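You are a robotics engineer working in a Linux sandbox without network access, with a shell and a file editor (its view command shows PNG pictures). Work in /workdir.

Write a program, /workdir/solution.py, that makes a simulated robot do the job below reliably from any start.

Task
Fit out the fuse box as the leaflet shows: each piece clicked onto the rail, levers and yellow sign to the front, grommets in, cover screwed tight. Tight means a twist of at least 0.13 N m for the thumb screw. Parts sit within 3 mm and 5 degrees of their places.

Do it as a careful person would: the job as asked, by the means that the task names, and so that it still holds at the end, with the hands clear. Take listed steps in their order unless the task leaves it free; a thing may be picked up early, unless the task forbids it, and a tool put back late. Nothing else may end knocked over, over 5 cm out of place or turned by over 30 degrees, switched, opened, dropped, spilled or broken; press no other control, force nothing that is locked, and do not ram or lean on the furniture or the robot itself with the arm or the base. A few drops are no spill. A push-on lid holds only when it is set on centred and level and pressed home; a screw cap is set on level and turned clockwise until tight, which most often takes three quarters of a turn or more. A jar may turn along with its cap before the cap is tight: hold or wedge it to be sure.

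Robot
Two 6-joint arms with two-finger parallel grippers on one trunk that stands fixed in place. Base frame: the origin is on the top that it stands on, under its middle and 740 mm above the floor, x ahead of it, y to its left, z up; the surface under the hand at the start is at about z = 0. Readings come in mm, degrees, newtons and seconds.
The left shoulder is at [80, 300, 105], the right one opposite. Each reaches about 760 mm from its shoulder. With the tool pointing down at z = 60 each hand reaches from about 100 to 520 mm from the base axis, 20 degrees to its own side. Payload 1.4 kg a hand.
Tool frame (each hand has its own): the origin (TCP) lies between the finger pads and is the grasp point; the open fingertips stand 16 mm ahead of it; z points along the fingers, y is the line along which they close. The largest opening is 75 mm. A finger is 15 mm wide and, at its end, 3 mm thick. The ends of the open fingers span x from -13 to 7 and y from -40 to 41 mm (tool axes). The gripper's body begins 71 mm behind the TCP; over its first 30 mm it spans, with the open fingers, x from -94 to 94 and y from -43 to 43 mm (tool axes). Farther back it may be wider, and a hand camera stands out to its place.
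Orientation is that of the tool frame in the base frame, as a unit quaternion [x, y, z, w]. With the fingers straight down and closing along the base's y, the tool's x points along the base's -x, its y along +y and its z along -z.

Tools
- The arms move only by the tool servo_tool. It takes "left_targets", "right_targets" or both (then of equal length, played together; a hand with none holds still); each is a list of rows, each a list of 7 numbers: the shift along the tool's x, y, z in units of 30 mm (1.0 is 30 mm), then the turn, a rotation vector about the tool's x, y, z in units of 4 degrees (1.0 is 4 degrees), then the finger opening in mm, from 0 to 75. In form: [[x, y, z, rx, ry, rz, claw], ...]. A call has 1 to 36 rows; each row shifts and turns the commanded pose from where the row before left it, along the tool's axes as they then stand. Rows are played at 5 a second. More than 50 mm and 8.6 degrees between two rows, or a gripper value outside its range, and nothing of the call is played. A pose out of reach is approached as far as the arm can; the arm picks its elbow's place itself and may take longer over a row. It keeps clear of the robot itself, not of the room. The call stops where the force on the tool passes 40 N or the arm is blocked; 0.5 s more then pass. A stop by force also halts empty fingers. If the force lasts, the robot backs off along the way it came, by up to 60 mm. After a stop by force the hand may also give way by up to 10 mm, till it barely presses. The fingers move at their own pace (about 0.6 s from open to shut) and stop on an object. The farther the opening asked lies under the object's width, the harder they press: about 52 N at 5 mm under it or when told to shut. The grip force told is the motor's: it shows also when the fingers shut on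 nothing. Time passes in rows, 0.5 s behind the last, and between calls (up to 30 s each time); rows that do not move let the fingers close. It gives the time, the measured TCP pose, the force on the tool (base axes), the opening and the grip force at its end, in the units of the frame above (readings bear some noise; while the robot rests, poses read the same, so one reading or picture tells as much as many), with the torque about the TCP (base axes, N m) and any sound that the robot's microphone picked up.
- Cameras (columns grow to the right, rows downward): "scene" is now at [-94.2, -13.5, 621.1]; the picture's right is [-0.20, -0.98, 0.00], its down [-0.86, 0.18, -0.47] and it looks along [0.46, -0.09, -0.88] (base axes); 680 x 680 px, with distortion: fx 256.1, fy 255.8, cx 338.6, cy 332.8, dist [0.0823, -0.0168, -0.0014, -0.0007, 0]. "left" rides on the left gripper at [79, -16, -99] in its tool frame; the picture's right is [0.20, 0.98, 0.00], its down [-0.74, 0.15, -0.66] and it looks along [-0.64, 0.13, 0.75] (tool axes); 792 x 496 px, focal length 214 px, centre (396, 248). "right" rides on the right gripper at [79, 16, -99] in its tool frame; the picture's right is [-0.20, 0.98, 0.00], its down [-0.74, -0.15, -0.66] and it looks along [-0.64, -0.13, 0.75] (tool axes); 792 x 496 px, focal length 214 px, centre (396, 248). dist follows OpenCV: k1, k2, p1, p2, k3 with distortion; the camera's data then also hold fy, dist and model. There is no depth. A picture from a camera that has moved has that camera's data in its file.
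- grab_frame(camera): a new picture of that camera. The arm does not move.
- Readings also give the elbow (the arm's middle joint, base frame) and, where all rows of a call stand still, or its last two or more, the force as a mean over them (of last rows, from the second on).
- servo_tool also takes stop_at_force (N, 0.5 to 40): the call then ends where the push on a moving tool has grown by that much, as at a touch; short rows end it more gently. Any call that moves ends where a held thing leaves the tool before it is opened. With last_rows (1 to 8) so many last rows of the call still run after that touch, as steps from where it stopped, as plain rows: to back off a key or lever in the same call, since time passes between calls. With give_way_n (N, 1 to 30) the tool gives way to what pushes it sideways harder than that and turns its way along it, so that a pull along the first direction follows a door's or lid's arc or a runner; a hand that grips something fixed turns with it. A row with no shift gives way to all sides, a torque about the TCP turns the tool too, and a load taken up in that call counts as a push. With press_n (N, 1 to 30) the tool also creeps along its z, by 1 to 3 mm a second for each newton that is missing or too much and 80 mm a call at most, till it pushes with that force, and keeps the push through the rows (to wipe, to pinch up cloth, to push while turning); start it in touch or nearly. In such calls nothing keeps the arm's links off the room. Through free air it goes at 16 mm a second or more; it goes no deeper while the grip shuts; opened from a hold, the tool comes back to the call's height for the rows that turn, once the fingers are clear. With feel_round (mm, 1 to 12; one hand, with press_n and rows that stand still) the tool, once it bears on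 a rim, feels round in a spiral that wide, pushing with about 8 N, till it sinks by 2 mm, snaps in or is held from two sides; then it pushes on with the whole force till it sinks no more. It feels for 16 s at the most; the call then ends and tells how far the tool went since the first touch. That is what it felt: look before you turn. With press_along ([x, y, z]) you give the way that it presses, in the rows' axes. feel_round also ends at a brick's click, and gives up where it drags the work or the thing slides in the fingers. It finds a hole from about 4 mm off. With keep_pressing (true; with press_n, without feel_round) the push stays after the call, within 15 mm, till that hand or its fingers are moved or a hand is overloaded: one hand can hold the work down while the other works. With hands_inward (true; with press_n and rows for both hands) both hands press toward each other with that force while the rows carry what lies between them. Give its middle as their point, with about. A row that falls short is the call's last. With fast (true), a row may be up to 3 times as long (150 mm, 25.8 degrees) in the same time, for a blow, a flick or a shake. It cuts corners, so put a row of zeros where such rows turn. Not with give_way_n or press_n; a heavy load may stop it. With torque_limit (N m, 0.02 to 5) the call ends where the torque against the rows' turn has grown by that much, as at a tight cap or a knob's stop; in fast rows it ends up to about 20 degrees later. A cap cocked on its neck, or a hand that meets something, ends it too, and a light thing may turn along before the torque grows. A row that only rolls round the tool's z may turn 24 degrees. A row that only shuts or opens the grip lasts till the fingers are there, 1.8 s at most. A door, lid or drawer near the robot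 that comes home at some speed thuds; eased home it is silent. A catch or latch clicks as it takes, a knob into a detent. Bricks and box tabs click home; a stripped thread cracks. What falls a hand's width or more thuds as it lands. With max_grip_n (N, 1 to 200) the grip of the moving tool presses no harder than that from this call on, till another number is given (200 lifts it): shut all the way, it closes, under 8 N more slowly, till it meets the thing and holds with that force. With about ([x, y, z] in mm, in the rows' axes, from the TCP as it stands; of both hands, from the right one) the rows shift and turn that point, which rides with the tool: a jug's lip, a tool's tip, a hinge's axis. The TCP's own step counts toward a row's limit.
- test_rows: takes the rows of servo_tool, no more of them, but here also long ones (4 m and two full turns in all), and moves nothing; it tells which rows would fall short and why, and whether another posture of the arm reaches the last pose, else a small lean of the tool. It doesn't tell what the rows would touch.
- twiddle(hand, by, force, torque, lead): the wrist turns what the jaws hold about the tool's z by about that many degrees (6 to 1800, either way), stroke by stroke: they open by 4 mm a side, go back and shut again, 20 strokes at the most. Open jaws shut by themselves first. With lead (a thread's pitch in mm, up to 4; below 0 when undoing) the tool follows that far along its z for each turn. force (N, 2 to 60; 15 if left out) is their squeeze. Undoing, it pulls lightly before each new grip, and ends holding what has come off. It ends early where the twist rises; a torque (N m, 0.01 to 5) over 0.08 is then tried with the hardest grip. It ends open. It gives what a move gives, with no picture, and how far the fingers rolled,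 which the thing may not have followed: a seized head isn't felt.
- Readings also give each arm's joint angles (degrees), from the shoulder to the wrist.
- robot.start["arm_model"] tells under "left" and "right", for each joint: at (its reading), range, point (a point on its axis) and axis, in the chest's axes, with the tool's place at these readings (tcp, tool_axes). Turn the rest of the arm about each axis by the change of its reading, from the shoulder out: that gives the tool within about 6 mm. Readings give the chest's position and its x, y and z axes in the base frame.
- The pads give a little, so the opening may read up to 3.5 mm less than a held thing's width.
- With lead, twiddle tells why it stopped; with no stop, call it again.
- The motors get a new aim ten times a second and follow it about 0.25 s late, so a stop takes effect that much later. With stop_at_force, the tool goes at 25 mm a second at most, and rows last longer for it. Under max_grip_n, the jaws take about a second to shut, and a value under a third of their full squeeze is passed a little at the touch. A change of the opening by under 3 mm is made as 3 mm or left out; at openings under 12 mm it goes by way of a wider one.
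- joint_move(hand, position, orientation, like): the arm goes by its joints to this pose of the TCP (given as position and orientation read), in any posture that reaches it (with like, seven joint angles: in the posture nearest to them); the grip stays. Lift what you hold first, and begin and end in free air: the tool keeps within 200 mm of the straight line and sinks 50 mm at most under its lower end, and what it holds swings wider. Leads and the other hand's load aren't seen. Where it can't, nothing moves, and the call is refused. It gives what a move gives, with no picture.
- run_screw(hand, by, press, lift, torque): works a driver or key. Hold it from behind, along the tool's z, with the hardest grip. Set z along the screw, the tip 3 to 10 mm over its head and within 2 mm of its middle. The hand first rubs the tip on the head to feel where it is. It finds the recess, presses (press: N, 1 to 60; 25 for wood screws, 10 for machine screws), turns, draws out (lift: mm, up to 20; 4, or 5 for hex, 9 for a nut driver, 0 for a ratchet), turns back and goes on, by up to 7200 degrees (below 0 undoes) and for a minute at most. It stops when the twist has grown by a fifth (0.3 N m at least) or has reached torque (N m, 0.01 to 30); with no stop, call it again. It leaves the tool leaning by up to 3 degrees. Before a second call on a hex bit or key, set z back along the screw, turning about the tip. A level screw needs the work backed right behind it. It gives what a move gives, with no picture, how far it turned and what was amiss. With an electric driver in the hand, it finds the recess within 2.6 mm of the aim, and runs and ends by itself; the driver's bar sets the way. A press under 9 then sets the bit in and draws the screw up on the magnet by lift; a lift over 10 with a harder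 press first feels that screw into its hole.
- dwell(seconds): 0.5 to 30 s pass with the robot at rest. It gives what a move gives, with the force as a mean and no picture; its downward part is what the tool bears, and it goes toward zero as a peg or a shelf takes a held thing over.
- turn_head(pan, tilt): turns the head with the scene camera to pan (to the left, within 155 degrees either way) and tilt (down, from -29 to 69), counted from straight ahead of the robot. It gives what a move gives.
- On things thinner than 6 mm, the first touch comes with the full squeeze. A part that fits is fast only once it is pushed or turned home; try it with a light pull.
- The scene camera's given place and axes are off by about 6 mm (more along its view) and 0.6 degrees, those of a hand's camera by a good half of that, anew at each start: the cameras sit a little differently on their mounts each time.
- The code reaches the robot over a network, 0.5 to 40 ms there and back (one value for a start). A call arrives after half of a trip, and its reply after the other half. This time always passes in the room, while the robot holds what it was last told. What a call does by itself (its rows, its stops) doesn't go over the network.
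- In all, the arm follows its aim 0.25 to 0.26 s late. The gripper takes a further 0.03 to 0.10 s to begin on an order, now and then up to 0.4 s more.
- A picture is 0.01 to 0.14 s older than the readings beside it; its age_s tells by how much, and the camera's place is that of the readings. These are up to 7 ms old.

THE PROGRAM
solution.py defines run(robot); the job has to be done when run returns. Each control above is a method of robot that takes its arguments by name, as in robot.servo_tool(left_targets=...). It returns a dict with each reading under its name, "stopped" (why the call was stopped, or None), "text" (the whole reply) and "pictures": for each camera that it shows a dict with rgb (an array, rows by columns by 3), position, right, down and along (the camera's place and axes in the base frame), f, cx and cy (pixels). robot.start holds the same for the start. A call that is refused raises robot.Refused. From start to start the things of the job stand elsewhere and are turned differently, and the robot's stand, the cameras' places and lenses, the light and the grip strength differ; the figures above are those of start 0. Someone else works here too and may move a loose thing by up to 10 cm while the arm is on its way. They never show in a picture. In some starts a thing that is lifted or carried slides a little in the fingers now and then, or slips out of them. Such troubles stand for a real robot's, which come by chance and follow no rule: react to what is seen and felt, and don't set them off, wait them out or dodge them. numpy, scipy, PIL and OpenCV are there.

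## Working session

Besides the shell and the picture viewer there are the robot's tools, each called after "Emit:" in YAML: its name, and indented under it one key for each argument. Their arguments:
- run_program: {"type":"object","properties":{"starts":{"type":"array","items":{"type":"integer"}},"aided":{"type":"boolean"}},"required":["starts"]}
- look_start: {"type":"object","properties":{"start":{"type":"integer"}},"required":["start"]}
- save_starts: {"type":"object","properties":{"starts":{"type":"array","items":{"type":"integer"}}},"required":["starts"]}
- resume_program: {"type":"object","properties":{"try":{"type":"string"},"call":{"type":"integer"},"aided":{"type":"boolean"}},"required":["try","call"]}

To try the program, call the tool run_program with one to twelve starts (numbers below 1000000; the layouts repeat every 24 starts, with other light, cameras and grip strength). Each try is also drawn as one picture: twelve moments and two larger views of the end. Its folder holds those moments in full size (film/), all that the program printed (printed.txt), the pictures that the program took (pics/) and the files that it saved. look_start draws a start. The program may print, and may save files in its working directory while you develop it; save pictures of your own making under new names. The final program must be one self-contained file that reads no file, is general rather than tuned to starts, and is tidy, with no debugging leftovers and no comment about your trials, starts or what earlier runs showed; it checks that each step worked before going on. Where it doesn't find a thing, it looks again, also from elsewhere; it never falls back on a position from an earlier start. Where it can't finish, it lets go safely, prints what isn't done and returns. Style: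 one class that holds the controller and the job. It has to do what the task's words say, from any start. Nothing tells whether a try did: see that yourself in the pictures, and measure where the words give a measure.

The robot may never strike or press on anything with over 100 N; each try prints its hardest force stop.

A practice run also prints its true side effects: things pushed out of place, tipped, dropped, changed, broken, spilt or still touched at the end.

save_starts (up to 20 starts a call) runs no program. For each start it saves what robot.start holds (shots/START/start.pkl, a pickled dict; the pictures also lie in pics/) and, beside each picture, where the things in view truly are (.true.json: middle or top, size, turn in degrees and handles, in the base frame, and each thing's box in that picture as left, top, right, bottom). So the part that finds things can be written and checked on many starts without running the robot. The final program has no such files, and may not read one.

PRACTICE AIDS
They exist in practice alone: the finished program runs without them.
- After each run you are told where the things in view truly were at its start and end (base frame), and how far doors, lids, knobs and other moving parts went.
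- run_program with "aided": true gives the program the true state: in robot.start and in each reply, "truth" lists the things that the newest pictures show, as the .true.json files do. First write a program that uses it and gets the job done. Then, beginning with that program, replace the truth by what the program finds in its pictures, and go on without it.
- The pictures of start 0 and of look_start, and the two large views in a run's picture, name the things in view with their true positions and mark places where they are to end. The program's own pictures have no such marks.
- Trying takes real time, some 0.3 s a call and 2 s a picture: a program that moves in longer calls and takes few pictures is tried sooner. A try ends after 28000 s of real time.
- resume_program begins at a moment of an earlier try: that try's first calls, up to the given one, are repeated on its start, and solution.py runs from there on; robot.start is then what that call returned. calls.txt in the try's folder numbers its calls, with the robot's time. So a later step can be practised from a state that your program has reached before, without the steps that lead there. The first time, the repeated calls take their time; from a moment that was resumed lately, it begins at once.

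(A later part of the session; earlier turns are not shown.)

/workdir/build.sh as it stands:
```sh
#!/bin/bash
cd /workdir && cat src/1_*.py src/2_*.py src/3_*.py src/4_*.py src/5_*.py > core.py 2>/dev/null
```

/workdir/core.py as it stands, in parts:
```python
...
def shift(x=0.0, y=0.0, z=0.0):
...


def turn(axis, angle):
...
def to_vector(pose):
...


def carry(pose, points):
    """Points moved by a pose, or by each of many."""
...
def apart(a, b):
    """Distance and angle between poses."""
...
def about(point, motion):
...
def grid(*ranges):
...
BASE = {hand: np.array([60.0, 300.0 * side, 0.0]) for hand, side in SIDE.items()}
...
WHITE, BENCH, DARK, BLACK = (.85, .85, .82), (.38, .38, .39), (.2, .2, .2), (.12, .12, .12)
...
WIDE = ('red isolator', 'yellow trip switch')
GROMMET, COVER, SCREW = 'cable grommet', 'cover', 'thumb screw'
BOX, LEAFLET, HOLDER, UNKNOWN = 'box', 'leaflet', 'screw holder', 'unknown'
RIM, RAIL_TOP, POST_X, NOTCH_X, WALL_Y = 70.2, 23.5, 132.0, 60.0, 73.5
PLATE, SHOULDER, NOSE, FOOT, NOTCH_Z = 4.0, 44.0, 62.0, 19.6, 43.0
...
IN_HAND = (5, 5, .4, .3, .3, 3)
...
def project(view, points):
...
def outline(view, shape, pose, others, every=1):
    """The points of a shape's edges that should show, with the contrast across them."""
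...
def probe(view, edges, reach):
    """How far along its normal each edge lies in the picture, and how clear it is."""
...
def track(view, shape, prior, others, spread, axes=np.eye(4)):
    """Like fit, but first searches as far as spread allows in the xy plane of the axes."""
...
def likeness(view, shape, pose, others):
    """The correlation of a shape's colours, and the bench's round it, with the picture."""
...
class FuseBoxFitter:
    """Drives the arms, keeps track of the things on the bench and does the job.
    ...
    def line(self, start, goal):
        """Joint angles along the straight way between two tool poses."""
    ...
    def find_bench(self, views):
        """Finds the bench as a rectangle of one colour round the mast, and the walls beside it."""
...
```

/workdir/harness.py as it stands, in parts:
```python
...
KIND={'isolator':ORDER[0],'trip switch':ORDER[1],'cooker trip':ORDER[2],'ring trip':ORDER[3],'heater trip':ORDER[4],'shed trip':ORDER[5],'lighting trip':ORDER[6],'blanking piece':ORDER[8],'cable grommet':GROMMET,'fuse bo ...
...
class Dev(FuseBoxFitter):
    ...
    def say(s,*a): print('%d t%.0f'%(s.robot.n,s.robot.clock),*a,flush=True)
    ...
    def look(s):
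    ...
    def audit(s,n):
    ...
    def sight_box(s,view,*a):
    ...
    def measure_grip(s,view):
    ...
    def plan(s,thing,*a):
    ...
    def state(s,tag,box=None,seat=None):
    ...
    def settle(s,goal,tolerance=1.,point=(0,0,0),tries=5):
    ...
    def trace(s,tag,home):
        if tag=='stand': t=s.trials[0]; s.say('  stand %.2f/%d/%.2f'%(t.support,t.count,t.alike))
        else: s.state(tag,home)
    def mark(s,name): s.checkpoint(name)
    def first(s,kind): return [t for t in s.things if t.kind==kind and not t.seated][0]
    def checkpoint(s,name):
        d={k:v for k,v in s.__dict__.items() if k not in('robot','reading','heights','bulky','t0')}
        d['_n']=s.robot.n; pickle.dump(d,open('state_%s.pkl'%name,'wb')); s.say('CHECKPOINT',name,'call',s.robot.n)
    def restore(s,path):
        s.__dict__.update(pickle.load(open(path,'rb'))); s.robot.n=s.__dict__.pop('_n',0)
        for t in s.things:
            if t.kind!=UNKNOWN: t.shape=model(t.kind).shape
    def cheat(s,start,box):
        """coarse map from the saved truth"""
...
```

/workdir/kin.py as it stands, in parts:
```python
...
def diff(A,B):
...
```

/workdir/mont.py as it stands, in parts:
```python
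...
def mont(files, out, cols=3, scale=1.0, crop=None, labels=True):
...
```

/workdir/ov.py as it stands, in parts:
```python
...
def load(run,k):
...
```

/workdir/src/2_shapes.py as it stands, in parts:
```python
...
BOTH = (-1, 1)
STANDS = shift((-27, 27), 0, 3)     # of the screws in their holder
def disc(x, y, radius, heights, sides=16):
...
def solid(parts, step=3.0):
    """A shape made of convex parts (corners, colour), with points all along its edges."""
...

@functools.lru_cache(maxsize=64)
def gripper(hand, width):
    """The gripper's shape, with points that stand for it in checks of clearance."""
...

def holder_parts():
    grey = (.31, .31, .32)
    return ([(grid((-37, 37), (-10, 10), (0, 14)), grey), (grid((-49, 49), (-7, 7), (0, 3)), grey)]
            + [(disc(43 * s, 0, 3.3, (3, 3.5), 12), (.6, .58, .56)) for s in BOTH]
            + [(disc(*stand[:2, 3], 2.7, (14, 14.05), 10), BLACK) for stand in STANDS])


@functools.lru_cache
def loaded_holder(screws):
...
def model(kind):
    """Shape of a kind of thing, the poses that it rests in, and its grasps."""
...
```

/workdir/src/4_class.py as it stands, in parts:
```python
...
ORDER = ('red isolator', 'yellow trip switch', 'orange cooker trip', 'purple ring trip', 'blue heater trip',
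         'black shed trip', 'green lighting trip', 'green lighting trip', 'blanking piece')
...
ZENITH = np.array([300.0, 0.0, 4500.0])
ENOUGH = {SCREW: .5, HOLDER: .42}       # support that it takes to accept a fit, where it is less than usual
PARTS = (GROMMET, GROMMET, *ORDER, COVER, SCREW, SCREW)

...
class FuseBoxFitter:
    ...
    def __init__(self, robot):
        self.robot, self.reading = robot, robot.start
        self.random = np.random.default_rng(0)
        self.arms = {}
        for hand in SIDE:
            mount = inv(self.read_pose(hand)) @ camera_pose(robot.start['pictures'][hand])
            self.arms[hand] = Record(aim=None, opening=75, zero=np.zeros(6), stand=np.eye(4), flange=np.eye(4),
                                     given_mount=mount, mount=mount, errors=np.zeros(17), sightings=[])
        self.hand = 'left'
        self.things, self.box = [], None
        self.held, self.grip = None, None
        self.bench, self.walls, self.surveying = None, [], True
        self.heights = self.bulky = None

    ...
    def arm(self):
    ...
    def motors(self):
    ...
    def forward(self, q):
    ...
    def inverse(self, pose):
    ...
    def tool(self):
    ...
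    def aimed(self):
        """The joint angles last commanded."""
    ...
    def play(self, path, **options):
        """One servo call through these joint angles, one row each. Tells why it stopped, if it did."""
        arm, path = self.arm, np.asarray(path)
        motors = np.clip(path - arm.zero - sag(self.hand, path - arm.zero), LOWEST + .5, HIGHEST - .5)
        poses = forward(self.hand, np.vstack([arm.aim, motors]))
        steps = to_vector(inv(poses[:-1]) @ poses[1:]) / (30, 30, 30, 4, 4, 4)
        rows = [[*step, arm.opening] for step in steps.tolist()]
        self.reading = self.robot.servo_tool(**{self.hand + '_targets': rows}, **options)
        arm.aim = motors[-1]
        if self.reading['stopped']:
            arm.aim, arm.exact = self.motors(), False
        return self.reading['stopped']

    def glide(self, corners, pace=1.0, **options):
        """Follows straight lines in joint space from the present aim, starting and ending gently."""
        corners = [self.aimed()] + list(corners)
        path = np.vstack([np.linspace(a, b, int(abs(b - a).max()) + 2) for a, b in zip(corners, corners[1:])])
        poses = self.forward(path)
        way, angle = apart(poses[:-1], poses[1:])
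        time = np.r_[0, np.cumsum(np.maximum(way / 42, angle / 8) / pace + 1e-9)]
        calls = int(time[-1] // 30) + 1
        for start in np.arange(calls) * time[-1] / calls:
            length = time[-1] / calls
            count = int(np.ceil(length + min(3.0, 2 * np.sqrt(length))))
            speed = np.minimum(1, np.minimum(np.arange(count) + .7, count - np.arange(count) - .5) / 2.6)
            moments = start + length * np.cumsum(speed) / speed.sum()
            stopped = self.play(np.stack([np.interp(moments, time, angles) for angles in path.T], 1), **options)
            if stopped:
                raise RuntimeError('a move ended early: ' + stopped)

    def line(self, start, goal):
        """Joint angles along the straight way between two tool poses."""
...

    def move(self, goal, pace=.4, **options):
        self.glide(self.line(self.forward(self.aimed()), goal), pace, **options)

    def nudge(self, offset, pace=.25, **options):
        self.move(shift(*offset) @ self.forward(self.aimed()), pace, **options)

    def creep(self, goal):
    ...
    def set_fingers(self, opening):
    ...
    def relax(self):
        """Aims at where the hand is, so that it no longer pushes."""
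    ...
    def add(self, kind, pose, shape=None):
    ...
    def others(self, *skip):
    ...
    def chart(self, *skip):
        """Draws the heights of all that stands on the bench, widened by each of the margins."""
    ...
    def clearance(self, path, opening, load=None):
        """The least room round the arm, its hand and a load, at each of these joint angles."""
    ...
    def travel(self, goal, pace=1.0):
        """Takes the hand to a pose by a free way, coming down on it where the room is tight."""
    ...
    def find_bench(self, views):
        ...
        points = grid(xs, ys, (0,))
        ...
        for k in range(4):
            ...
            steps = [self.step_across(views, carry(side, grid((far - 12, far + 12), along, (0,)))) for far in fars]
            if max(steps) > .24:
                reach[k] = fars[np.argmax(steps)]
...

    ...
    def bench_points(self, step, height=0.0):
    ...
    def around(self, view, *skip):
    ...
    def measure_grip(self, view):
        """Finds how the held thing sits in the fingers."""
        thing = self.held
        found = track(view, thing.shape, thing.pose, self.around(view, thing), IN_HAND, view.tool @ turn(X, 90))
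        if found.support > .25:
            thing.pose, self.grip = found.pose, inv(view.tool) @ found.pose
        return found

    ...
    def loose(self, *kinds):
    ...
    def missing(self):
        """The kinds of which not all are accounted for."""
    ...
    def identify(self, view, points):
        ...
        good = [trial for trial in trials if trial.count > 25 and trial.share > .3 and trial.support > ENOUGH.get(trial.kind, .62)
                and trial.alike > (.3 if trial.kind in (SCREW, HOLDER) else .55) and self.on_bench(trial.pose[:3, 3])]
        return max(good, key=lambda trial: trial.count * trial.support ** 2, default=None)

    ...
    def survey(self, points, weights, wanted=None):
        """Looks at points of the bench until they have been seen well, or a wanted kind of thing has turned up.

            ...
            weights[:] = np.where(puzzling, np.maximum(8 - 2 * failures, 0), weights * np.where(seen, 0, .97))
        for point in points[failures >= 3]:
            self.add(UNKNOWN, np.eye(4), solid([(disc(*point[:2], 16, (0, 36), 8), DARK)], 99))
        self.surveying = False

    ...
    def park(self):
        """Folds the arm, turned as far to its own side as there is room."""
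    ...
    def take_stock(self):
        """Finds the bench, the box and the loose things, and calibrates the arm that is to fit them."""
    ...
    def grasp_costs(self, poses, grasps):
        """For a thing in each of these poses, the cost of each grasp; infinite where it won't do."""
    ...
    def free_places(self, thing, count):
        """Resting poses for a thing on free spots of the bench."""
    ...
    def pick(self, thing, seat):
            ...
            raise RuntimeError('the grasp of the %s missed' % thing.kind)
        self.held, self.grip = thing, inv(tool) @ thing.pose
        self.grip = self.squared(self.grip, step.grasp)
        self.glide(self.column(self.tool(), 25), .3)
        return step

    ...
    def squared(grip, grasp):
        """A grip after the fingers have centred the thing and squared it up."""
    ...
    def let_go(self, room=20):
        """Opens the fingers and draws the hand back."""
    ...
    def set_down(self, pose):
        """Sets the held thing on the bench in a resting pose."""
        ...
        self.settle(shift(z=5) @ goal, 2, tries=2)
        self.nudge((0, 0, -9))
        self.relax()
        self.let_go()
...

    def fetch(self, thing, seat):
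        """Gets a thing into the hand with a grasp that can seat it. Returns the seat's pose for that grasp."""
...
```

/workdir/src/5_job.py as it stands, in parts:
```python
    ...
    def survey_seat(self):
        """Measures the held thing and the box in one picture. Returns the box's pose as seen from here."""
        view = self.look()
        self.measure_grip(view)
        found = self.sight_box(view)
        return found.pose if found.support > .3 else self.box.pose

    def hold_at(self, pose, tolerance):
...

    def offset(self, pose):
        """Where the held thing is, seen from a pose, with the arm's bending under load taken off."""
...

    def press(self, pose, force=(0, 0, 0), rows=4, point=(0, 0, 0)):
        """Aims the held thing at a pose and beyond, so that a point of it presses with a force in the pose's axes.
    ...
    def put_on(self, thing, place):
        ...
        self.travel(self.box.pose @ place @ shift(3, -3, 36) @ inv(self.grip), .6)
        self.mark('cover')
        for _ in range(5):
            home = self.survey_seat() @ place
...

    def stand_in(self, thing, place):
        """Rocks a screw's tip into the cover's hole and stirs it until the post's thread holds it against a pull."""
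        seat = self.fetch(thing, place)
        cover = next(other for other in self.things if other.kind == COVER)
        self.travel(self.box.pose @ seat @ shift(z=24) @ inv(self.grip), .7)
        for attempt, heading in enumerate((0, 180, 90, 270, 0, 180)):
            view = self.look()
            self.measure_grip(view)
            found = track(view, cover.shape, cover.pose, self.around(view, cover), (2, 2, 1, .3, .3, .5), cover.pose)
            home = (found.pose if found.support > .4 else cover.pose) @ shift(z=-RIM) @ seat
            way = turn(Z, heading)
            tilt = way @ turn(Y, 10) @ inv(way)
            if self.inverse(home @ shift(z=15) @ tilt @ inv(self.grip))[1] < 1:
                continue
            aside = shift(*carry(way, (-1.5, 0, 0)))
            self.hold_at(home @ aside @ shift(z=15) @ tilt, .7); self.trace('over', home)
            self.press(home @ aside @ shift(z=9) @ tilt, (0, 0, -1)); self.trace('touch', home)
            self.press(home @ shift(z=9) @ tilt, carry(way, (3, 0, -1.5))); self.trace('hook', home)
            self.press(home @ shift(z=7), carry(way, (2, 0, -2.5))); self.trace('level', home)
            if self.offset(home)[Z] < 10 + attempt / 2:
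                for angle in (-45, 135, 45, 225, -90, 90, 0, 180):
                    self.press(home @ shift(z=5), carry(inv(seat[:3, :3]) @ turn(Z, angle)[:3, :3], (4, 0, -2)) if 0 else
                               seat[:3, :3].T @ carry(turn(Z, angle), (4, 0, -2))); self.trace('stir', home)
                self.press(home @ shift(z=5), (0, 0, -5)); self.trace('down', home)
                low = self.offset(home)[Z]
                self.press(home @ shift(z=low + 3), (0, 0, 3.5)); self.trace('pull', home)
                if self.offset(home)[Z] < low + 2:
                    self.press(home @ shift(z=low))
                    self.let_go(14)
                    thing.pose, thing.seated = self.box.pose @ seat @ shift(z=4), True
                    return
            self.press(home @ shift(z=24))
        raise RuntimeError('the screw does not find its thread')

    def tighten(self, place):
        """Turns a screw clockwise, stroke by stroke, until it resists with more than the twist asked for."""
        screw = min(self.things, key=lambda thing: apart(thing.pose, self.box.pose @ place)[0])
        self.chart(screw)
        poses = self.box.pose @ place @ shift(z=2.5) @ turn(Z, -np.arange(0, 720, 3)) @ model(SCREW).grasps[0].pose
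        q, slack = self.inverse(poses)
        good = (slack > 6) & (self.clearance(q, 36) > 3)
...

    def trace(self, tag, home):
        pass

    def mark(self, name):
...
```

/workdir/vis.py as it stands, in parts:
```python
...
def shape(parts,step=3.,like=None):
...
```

```bash
cd /workdir && cat > t_hold.py <<'E'
from ov import *
np.set_printoptions(precision=1,suppress=True,linewidth=200)
ims=[]
for k in (22,23,24,28):
    v=load('24:13',k); sh=loaded_holder(2); o=v.own
    best=max((track(v,sh,shift(x,y)@turn(Z,90),o,(8,8,2,.6,.6,3)) for x in (215,225) for y in (-95,-85)),key=lambda f:f.count*f.support)
    print(k,best.support,best.count,to_vector(best.pose),likeness(v,sh,best.pose,o))
    e=outline(v,sh,best.pose,o); off,w=probe(v,e,2); u=e.pixels; c=(u.min(0)+u.max(0))/2; x0,y0=np.maximum(c-(64,40),0).astype(int); s=6
    z=(np.clip(cv2.resize(v.image[y0:y0+80,x0:x0+128,::-1],None,fx=s,fy=s,interpolation=cv2.INTER_CUBIC),0,1)**.75*255).astype('u1'); z0=z.copy()
    for p,ok in zip(u,(w>.3)&(abs(off)<.8)): cv2.circle(z,tuple((((p-(x0,y0)+.5)*s-.5)*16).astype(int).tolist()),14,(0,255,0) if ok else (0,0,255),-1,cv2.LINE_AA,4)
    ims.append(z)
mont(ims,'v/a.png',2)
E
python t_hold.py; python - <<'E'
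import json
for n in (12,13,15,18,20,23,1,5,0):
    seen={}
    for c in ('scene','left','right'):
        for t in json.load(open('/workdir/shots/%d/pics/000_%s.true.json'%(n,c)))['things']: seen[tuple(t['centre'])]=t
    print(n,[(t['centre'],t['yaw'],t['tilt']) for t in seen.values() if t['name']=='thumb screw'])
E
```

```text
22 0.34549547296330296 67.71711270080738 [219.8 -84.9   0.7  -0.    0.1  92.5] 0.3406245114862562
23 0.3231077333964391 37.48049707398694 [223.9 -96.2  -0.2   0.    0.   90. ] 0.12470603409274354
24 0.37735035093155594 78.48887299376364 [215.2 -91.2   0.3  -0.   -0.   89.9] 0.11060395780466399
28 0.4539195267463657 111.21028405285959 [219.5 -88.9   0.2  -0.1  -0.2  89.8] 0.650045757491001
12 [([194.0, -117.0, 10.0], 78.0, 91), ([170.0, -167.0, 19.0], -90.0, 0)]
13 [([220.0, -63.0, 19.0], -90.0, 0), ([190.0, -102.0, 10.0], 58.0, 91)]
15 [([220.0, -63.0, 19.0], -90.0, 0), ([248.0, -100.0, 10.0], -46.0, 91)]
18 [([301.0, -31.0, 10.0], 14.0, 91), ([220.0, -117.0, 19.0], -90.0, 0)]
20 [([92.0, 92.0, 10.0], -138.0, 91), ([176.0, -115.0, 10.0], 150.0, 91)]
23 [([220.0, -63.0, 19.0], -90.0, 0), ([243.0, -136.0, 10.0], 24.0, 91)]
1 [([220.0, -63.0, 19.0], -90.0, 0), ([220.0, -117.0, 19.0], -90.0, 0)]
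5 [([220.0, -763.0, 19.0], -90.0, 0), ([220.0, -817.0, 19.0], -90.0, 0)]
0 [([624.0, -525.0, 19.0], -45.0, 0), ([663.0, -564.0, 19.0], -45.0, 0)]
```

```bash
cd /workdir && sed -i 's/loaded_holder(2)/loaded_holder(1)/; s/turn(Z,90)/turn(Z,-90)/' t_hold.py && python t_hold.py
```

```text
22 0.330571604272915 53.55259989221223 [219.2 -85.    0.2  -0.    0.1 -87.8] 0.32667840872701653
23 0.3420738532520518 45.83789633577494 [216.4 -93.2  -0.1  -0.1   0.1 -85.9] 0.31458029119207154
24 0.4579161228751653 80.13532150315393 [215.2 -91.2   0.3   0.   -0.  -90.1] 0.28056475348458276
28 0.5384385078643061 111.99520963577567 [219.5 -88.9   0.2   0.2  -0.1 -90.2] 0.6711790653636921
```

View /workdir/v/a.png

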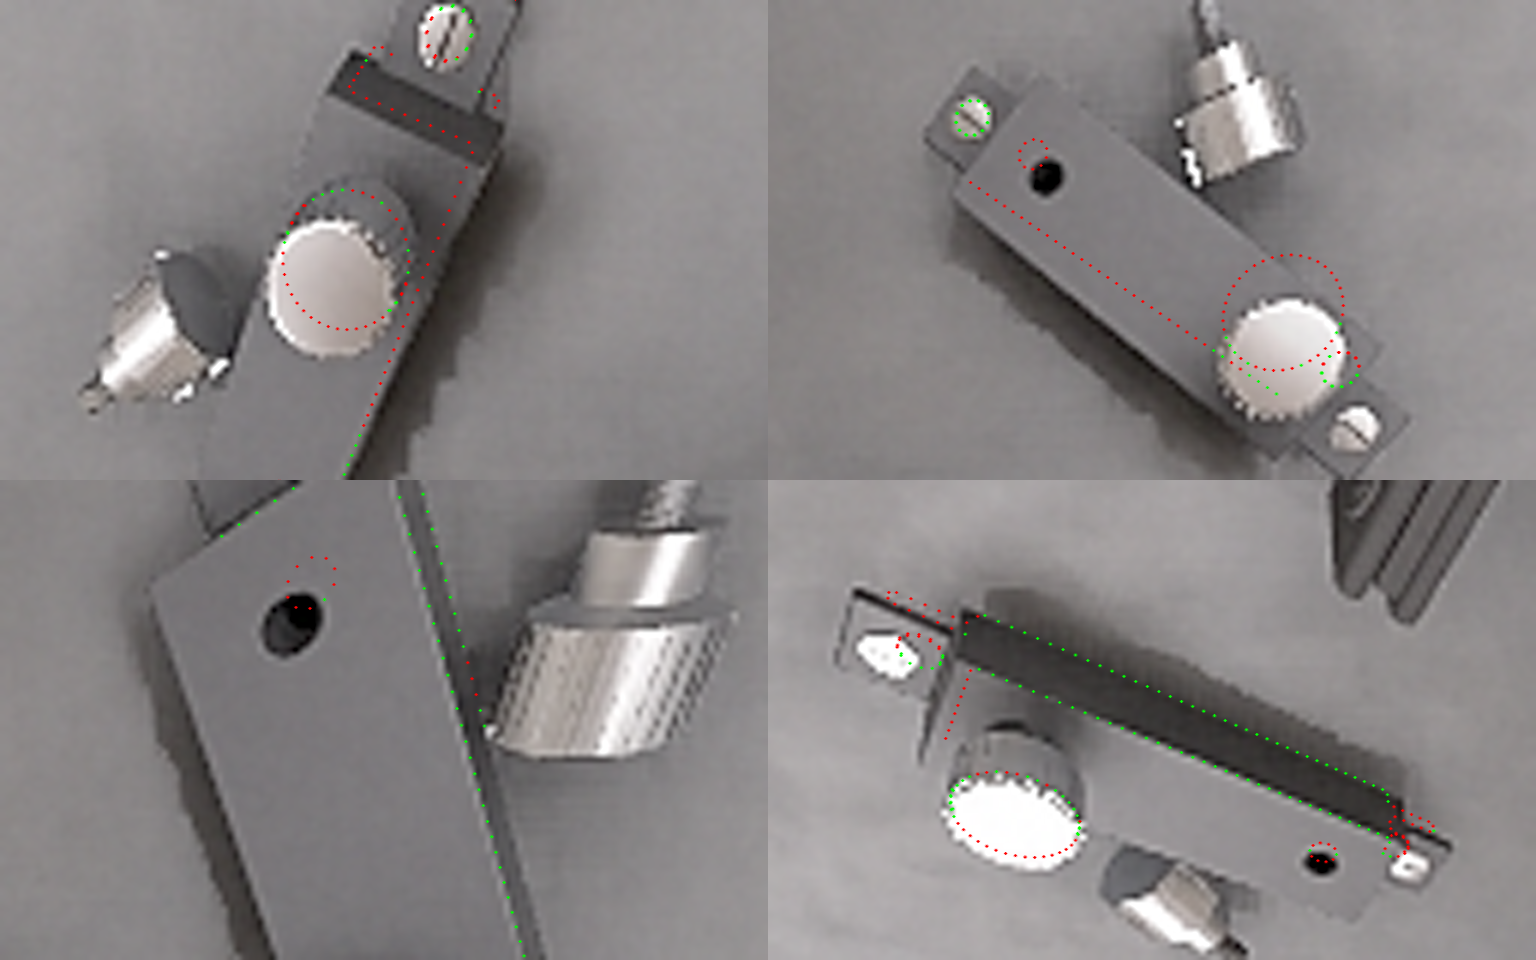

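```bash
cd /workdir && cat > t_rect.py <<'E'
from ov import *
ims=[]
for k,z,c in ((23,14,(220,-90)),(23,3,(220,-90)),(28,14,(220,-90)),(28,0,(220,-90)),(24,14,(220,-90)),(22,14,(220,-90))):
    v=load('24:13',k); s=6
    xs=np.arange(-65,65,1/s); ys=np.arange(-25,25,1/s)
    P=np.stack(np.broadcast_arrays(c[0]+ys[:,None],c[1]+xs[None],z),-1)
    im=cv2.remap(v.image,project(v,P).astype('f4'),None,cv2.INTER_CUBIC)
    im=(np.clip((im[:,:,::-1]-.05)*1.7,0,1)*255).astype('u1').copy()
    for x in range(-60,61,10):
        cv2.line(im,((x+65)*s,0),((x+65)*s,8),(0,255,255)); cv2.putText(im,str(x),((x+65)*s-10,22),0,.4,(0,255,255))
        for y in range(-20,21,10): cv2.circle(im,((x+65)*s,(y+25)*s),1,(0,0,255),-1)
    ims.append(im)
mont(ims,'v/a.png',2)
E
python t_rect.py
```

```text
(no output)
```

View /workdir/v/a.png

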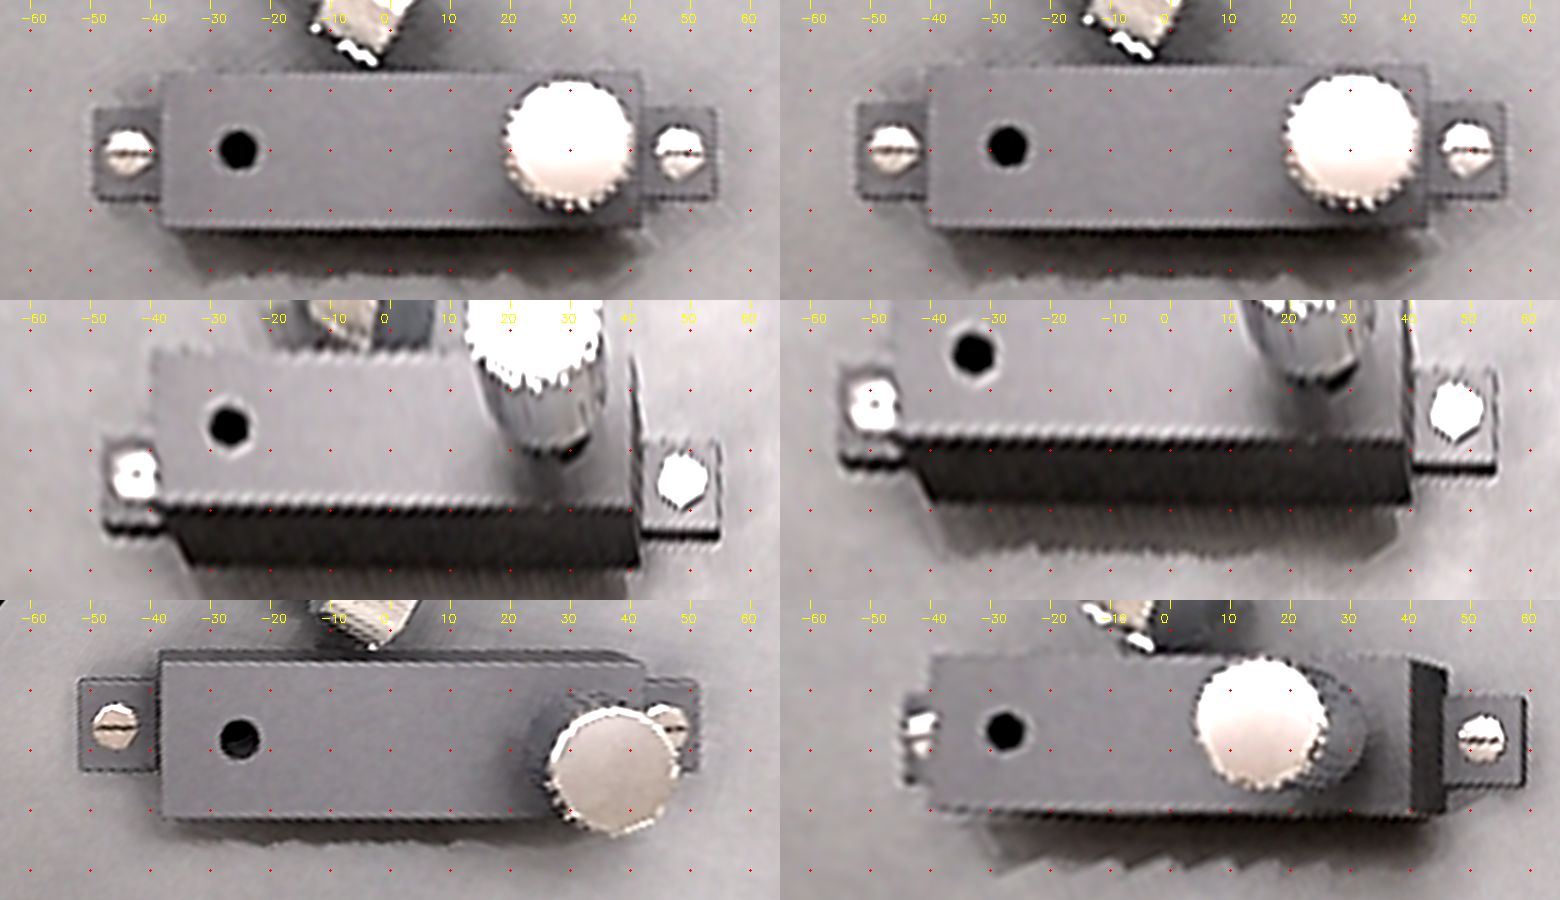

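```bash
cd /workdir && python - <<'E'
p='src/2_shapes.py'; s=open(p).read()
a=s.index("def holder_parts():"); b=s.index("@functools.lru_cache\ndef loaded_holder")
s=s[:a]+'''def holder_parts():
    grey = (.31, .31, .32)
    return ([(grid((-40, 40), (-13, 13), (0, 14)), grey), (grid((-54, 54), (-8, 8), (0, 2)), grey)]
            + [(disc(48 * s, 0, 3.8, (2, 3), 12), (.65, .63, .6)) for s in BOTH]
            + [(disc(*stand[:2, 3], 3.0, (14, 14.05), 10), (.05, .05, .05)) for stand in STANDS])


'''+s[b:]
open(p,'w').write(s)
E
./build.sh; python t_hold.py; cat > t_bench2.py <<'E'
import sys,time
from ov import *
np.set_printoptions(precision=2,suppress=True,linewidth=200)
for run in sys.argv[1:]:
    V=[load(run,k) for k in range(1,7)]
    f=object.__new__(FuseBoxFitter); f.walls=[]; f.things=[]
    S=[]; orig=FuseBoxFitter.step_across
    import builtins
    class F(FuseBoxFitter):
        def __init__(s): s.walls=[]; s.S=[]
        def step_across(s,views,points):
            r=orig(views,points); s.S.append((norm(points.reshape(2,-1,3)[:,0].mean(0)),r)); return r
    f=F(); f.find_bench(V); S=np.array(f.S); cuts=np.nonzero(np.diff(S[:,0])<0)[0]+1
    print(run,to_vector(f.bench.pose)[5].round(),f.bench.reach,len(f.walls),[(int(60+5*p[:,1].argmax()),int(55+5*len(p)-20),round(p[:,1].max(),2),round(float(np.median(p[:,1])),2)) for p in np.split(S[:,:],cuts) if len(p)>1][:6])
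E
python t_bench2.py 23:0 23:5 23:12 23:20 24:1 24:13 | sed 's/np.float64//g'
```

```text
22 0.9038324721763009 163.59367746391047 [217.2 -90.3   0.   -0.2  -0.3 -90.5] 0.5162059096492245
23 0.9591836734693877 94.0 [219.8 -88.3   0.1  -0.3  -0.1 -90. ] 0.5111041838715277
24 0.8929523398333937 169.6609445683448 [218.1 -88.    1.4   0.2   0.1 -90. ] 0.555003649389265
28 0.9318653712649799 210.60157390588546 [215.9 -89.9  -0.4  -0.2   0.  -90.2] 0.7314201614755886
23:0 45.0 [ 570  360  250 1140] 2 [(560, 570, (0.21), 0.14), (360, 360, (0.26), 0.08), (250, 250, (0.26), 0.07), (1160, 1140, (0.23), 0.12)]
23:5 0.0 [ 700  400  100 1100] 2 [(700, 700, (0.25), 0.12), (395, 400, (0.24), 0.08), (100, 100, (0.28), 0.06), (1100, 1090, (0.27), 0.09)]
23:12 0.0 [ 660 1050  150  450] 2 [(655, 660, (0.23), 0.11), (1050, 1040, (0.27), 0.09), (150, 140, (0.28), 0.04), (450, 450, (0.27), 0.06)]
23:20 89.0 [1060  110  390 1010] 1 [(1065, 1060, (0.2), 0.1), (110, 120, (0.27), 0.08), (385, 390, (0.19), 0.06), (690, 1010, (0.24), 0.09)]
24:1 0.0 [ 700 1110  100  390] 1 [(700, 1000, (0.25), 0.1), (1110, 1100, (0.27), 0.1), (100, 100, (0.28), 0.13), (390, 400, (0.27), 0.06)]
24:13 0.0 [ 695 1090   95  395] 1 [(695, 1000, (0.25), 0.09), (1090, 1100, (0.27), 0.1), (95, 100, (0.28), 0.07), (395, 400, (0.27), 0.06)]
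```

```bash
cd /workdir && python - <<'E'
p='src/5_job.py'; s=open(p).read()
a=s.index("    def stand_in(self"); b=s.index("    def trace(self")
s=s[:a]+'''    def stand_in(self, thing, place):
        """Rocks a screw's tip into the cover's hole, stirs it into the post and starts the thread."""
        seat = self.fetch(thing, place)
        cover = next(other for other in self.things if other.kind == COVER)
        self.travel(self.box.pose @ seat @ shift(z=24) @ inv(self.grip), .7)
        for attempt, heading in enumerate((0, 180, 90, 270) * 2):
            view = self.look()
            self.measure_grip(view)
            found = track(view, cover.shape, cover.pose, self.around(view, cover), (2, 2, 1, .3, .3, .5), cover.pose)
            home = (found.pose if found.support > .4 else cover.pose) @ shift(z=-RIM) @ seat
            way = turn(Z, heading)
            tilt, short = way @ turn(Y, 10) @ inv(way), shift(*carry(way, (-1.5, 0, 0)))
            if not self.reaches(home @ shift(z=15) @ tilt):
                continue
            self.hold_at(home @ short @ shift(z=15) @ tilt, .7); self.trace('over', home)
            self.press(home @ short @ shift(z=9) @ tilt, (0, 0, -1)); self.trace('touch', home)
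            self.press(home @ shift(z=9) @ tilt, carry(way, (2.5, 0, -1.5))); self.trace('hook', home)
            self.press(home @ shift(z=7), carry(way, (1.5, 0, -2.5))); self.trace('level', home)
            if self.offset(home)[Z] < 10 + attempt / 2 and self.start_thread(home):
                self.let_go(14)
                thing.pose, thing.seated = self.box.pose @ seat @ shift(z=4), True
                return
            self.press(home @ shift(z=24))
        raise RuntimeError('the screw does not find its thread')

    def start_thread(self, home):
        """Stirs the held screw in the cover's hole and turns it a little. Tells whether it then holds against a pull."""
        turns = [pose for pose in home @ turn(Z, np.arange(15, -26, -5)) if self.reaches(pose @ shift(z=5))] or [home]
        for heading in (0, 180, 90, 270, 45, 225, 135, 315):
            self.press(turns[0] @ shift(z=5), carry(turn(Z, heading), (3.5, 0, -2)), 3)
        self.press(turns[0] @ shift(z=5), (0, 0, -4)); self.trace('down', home)
        self.press(turns[-1] @ shift(z=5), (0, 0, -4))
        self.press(turns[-1] @ shift(z=5), (0, 0, -1)); self.trace('turned', home)
        low = self.offset(home)[Z]
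        self.press(turns[-1] @ shift(z=low + 4), (0, 0, 6)); self.trace('pull', home)
        if self.offset(home)[Z] > low + 2.5:
            return False
        self.press(turns[-1] @ shift(z=low))
        return True

    def tighten(self, _, place):
        """Turns a screw clockwise, stroke by stroke, until the wrist feels well over the twist asked for."""
        screw = min(self.things, key=lambda thing: apart(thing.pose, self.box.pose @ place)[0])
        self.chart(screw)
        poses = self.box.pose @ place @ shift(z=2.5) @ turn(Z, -np.arange(0, 720, 3)) @ model(SCREW).grasps[0].pose
        q, slack = self.inverse(poses)
        good = (slack > 6) & (self.clearance(q, 36) > 3)
        arc = max(np.split(np.arange(len(q)), np.nonzero(~good)[0]), key=len)[1:]
        if len(arc) < 20:
            raise RuntimeError('no room to turn the screw')
        back, forth = q[arc], self.inverse(shift(z=-2) @ poses[arc])[0]
        self.arm.opening = 36
        self.travel(poses[arc[0]])
        firm = tight = False
        for _ in range(1100 // len(arc) + 4):
            self.settle(poses[arc[0]], 1.5, tries=2)
            self.set_fingers(0)
            if not 14 < self.width < 21:
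                raise RuntimeError('the fingers miss the screw')
            twists = [self.play([angles]) or self.reading[self.hand + '_wrist_torque'][Z] for angles in forth[1:6]] if firm else [0] * 5
            self.trace('twists %s' % twists, None)
            tight = np.mean(twists[1:]) > TWIST
            if tight:
                self.relax()
            else:
                firm = 'torque' in (self.follow(forth[5 * firm:], torque_limit=.14) or '')
            self.set_fingers(36)
            if tight:
                screw.pose = self.box.pose @ place
                return
            self.glide(back[np.argmin(abs(back - self.aimed()).max(1))::-1])
        raise RuntimeError('the screw does not get tight')

    # ------------------------------------------------------------ the whole job

    def choose(self, kind, place):
        """The loose thing of a kind that is easiest to bring to a place."""
        if not self.loose(kind):
            points = self.bench_points(30, 10)
            self.survey(points, 1.0 * (norm(points - BASE[self.hand], axis=1) < 800), kind)
        things = self.loose(kind)
        if not things:
            raise RuntimeError('no %s is to be seen' % kind)
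        return min(things, key=lambda thing: self.plan(thing, self.box.pose @ place).cost) if things[1:] else things[0]

    def put_away(self):
        """Sets the held thing down close by, if possible where it can be taken again."""
        thing = self.held
        self.chart()
        places = self.free_places(thing, 900)
        costs = (self.grasp_costs(places, [Record(pose=inv(self.grip), width=self.width, cost=0)])[:, 0]
                 + np.minimum(self.grasp_costs(places, model(thing.kind).grasps).min(1), 99))
        if np.isfinite(costs).any():
            return self.set_down(places[np.argmin(costs + apart(places, self.tool() @ self.grip)[0] / 100)])
        pose = self.tool() @ self.grip
        places = shift(*(places[:, :3, 3] - pose[:3, 3]).T[:2], -carry(pose, thing.shape.corners)[:, 2].min()) @ pose
        self.set_down(places[np.argmax(self.inverse(places @ inv(self.grip))[1])])

    def recover(self, thing):
        """Frees the hand, or else looks for a thing round where it was last known to be."""
        if self.held:
            return self.put_away()
        self.set_fingers(min(75, round(self.width) + 20))
        if thing and not thing.seated:
            self.things = self.others(thing)
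            points = self.bench_points(30, 10)
            self.survey(points, 1.0 * (norm((points - thing.pose[:3, 3])[:, :2], axis=1) < 150), thing.kind)

    def steps(self):
        """The leaflet's steps: what is done, the kind of thing that it takes, and its place in the box."""
        widths = np.array([18 * (1 + (kind in WIDE)) for kind in ORDER])
        posts = [shift(POST_X * side, 0, RIM - 7) for side in BOTH]
        return ([(self.slot_in, GROMMET, shift(NOTCH_X * side, WALL_Y, NOTCH_Z)) for side in BOTH]
                + [(self.clip_on, kind, shift(x, 0, FOOT)) for kind, x in zip(ORDER, 99 - widths.cumsum() + widths / 2)]
                + [(self.put_on, COVER, shift(z=RIM))]
                + [(self.stand_in, SCREW, post) for post in posts] + [(self.tighten, None, post) for post in posts])

    def do_step(self, action, kind, place):
        thing = None
        for attempt in range(8):
            try:
                if attempt:
                    self.recover(thing)
                thing = kind and self.choose(kind, place)
                return action(thing, place)
            except RuntimeError as trouble:
                print('Trying again: %s.' % trouble)
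        raise RuntimeError('no more tries')

    def stand_clear(self):
        """Sets down what the hand holds and folds the arm."""
        for _ in range(3):
            try:
                self.recover(None)
                return self.park()
            except RuntimeError as trouble:
                print('While standing clear: %s.' % trouble)

    def work(self):
        steps = self.steps()
        try:
            self.take_stock()
            self.mark('stock')
            while steps:
                self.do_step(*steps[0])
                steps.pop(0)
                self.mark('s%d' % (15 - len(steps)))
            print('The fuse box is fitted out.')
        except (RuntimeError, self.robot.Refused) as trouble:
            print('Stopped: %s.' % trouble)
            print('Not done: %s.' % ', '.join(kind or 'tightening a screw' for _, kind, _ in steps))
        self.stand_clear()

'''+s[b:]
s=s.replace('''    def offset(self, pose):''','''    def reaches(self, pose):
        return self.inverse(pose @ inv(self.grip))[1] > 1.5

    def offset(self, pose):''')
s=s.replace("        self.mark('cover')\n","")
s=s.replace('''        view = self.look()
        self.measure_grip(view)
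        found = self.sight_box(view)
''','''        view = self.look()
        self.measure_grip(view)
        found = self.sight_box(view)
''')
open(p,'w').write(s)

p='src/4_class.py'; s=open(p).read()
s=s.replace("if max(steps) > .24:","if max(steps) > .17:")
s=s.replace("ENOUGH = {SCREW: .5, HOLDER: .42}       # support that it takes to accept a fit, where it is less than usual\n",
"ENOUGH = {SCREW: .5}            # support that it takes to accept a fit, where it is less than usual\nTWIST = .2                      # N m read at the wrist, its friction included, that count as tight\n")
s=s.replace('''            arm.aim, arm.exact = self.motors(), False
        return self.reading['stopped']

    def glide(self, corners, pace=1.0, **options):
        """Follows straight lines in joint space from the present aim, starting and ending gently."""
''','''            arm.aim, arm.exact = self.motors(), False
        thing = self.held
        if thing and (abs(self.width - self.span) > 4 or 'left the tool' in (self.reading['stopped'] or '')):
            thing.pose, self.held = self.tool() @ self.grip, None
            raise RuntimeError('the %s slipped out' % thing.kind)
        return self.reading['stopped']

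    def glide(self, corners, pace=1.0):
        if self.follow(corners, pace):
            raise RuntimeError('a move ended early: ' + self.reading['stopped'])

    def follow(self, corners, pace=1.0, **options):
        """Follows straight lines in joint space from the present aim, gently at both ends. Tells why it stopped."""
''')
s=s.replace('''            if stopped:
                raise RuntimeError('a move ended early: ' + stopped)

    def line''','''            if stopped:
                return stopped

    def line''')
s=s.replace('''    def move(self, goal, pace=.4, **options):
        self.glide(self.line(self.forward(self.aimed()), goal), pace, **options)

    def nudge(self, offset, pace=.25, **options):
        self.move(shift(*offset) @ self.forward(self.aimed()), pace, **options)
''','''    def move(self, goal, pace=.4):
        self.glide(self.line(self.forward(self.aimed()), goal), pace)
''')
s=s.replace("        self.nudge((0, 0, -9))\n","        self.move(shift(z=-9) @ self.forward(self.aimed()), .25)\n")
s=s.replace("self.held, self.grip = None, None","self.held = self.grip = self.span = None")
s=s.replace("        self.held, self.grip = thing, inv(tool) @ thing.pose\n        self.grip = self.squared(self.grip, step.grasp)\n",
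"        self.held, self.grip, self.span = thing, self.squared(inv(tool) @ thing.pose, step.grasp), self.width\n")
s=s.replace('''        thing = self.held
        found = track(view, thing.shape, thing.pose, self.around(view, thing), IN_HAND, view.tool @ turn(X, 90))
''','''        thing = self.held
        pivoted = view.tool @ about((-1, 0, 7), turn(Y, (0, -12, 12, -24, 24))) @ self.grip
        fits = [track(view, thing.shape, pose, self.around(view, thing), IN_HAND, view.tool @ turn(X, 90)) for pose in pivoted]
        found = max(fits, key=lambda result: result.count * result.support * (1.3 if result is fits[0] else 1))
''')
s=s.replace('''        for point in points[failures >= 3]:
            self.add(UNKNOWN, np.eye(4), solid([(disc(*point[:2], 16, (0, 36), 8), DARK)], 99))
''','''        height = max([15] + [36 for _ in self.missing()])
        if self.missing() or not self.loose(HOLDER):
            for point in points[failures >= 3]:
                self.add(UNKNOWN, np.eye(4), solid([(disc(*point[:2], 16, (0, height), 8), DARK)], 99))
        else:
            self.things = self.others(*self.loose(UNKNOWN))
''')
s=s.replace("and trial.alike > (.3 if trial.kind in (SCREW, HOLDER) else .55)","and trial.alike > (.3 if trial.kind in (SCREW, HOLDER) else .45)")
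open(p,'w').write(s)

p='harness.py'; s=open(p).read()
s=s.replace("""        else: s.state(tag,home)""","""        elif home is None: s.say(tag)
        else: s.state(tag,home)""")
s=s.replace("    def mark(s,name): s.checkpoint(name)\n","""    def mark(s,name):
        if name=='stock': s.audit(s.number)
        s.checkpoint(name)
    number=int(os.getcwd().split('start')[-1]) if 'start' in os.getcwd() else 0
    def recover(s,thing):
        s.say('RECOVER',thing and thing.kind,'held',bool(s.held),'w',s.width,'tool',s.tool()[:3,3])
        if thing and not s.held:
            s.look(); s.say('  truth',[(t['centre'],t['yaw'],t['tilt']) for t in s.robot.truth or [] if KIND[t['name']]==thing.kind])
        super().recover(thing)
""")
s+='''
def full(robot,state=None,first=0):
    s=Dev(robot)
    try:
        if state:
            s.restore(state); steps=s.steps()[first:]; s.steps=lambda: steps; s.take_stock=lambda: None; s.audit=lambda n: None
            s.checkpoint=lambda name: Dev.checkpoint(Bare(s),name)
        s.work()
    except Exception: traceback.print_exc(file=sys.stdout)
    s.say('END cpu %.0f'%time.process_time())
def Bare(s):
    b=object.__new__(Dev); b.__dict__.update({k:v for k,v in s.__dict__.items() if not callable(v) or k=='robot'}); return b
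'''
open(p,'w').write(s)
E
./build.sh && cat > solution.py <<'E'
import sys
sys.path.insert(0,'/workdir')
from harness import *
def run(robot): full(robot)
E
python -c "import harness"
```

```text
(no output)
```

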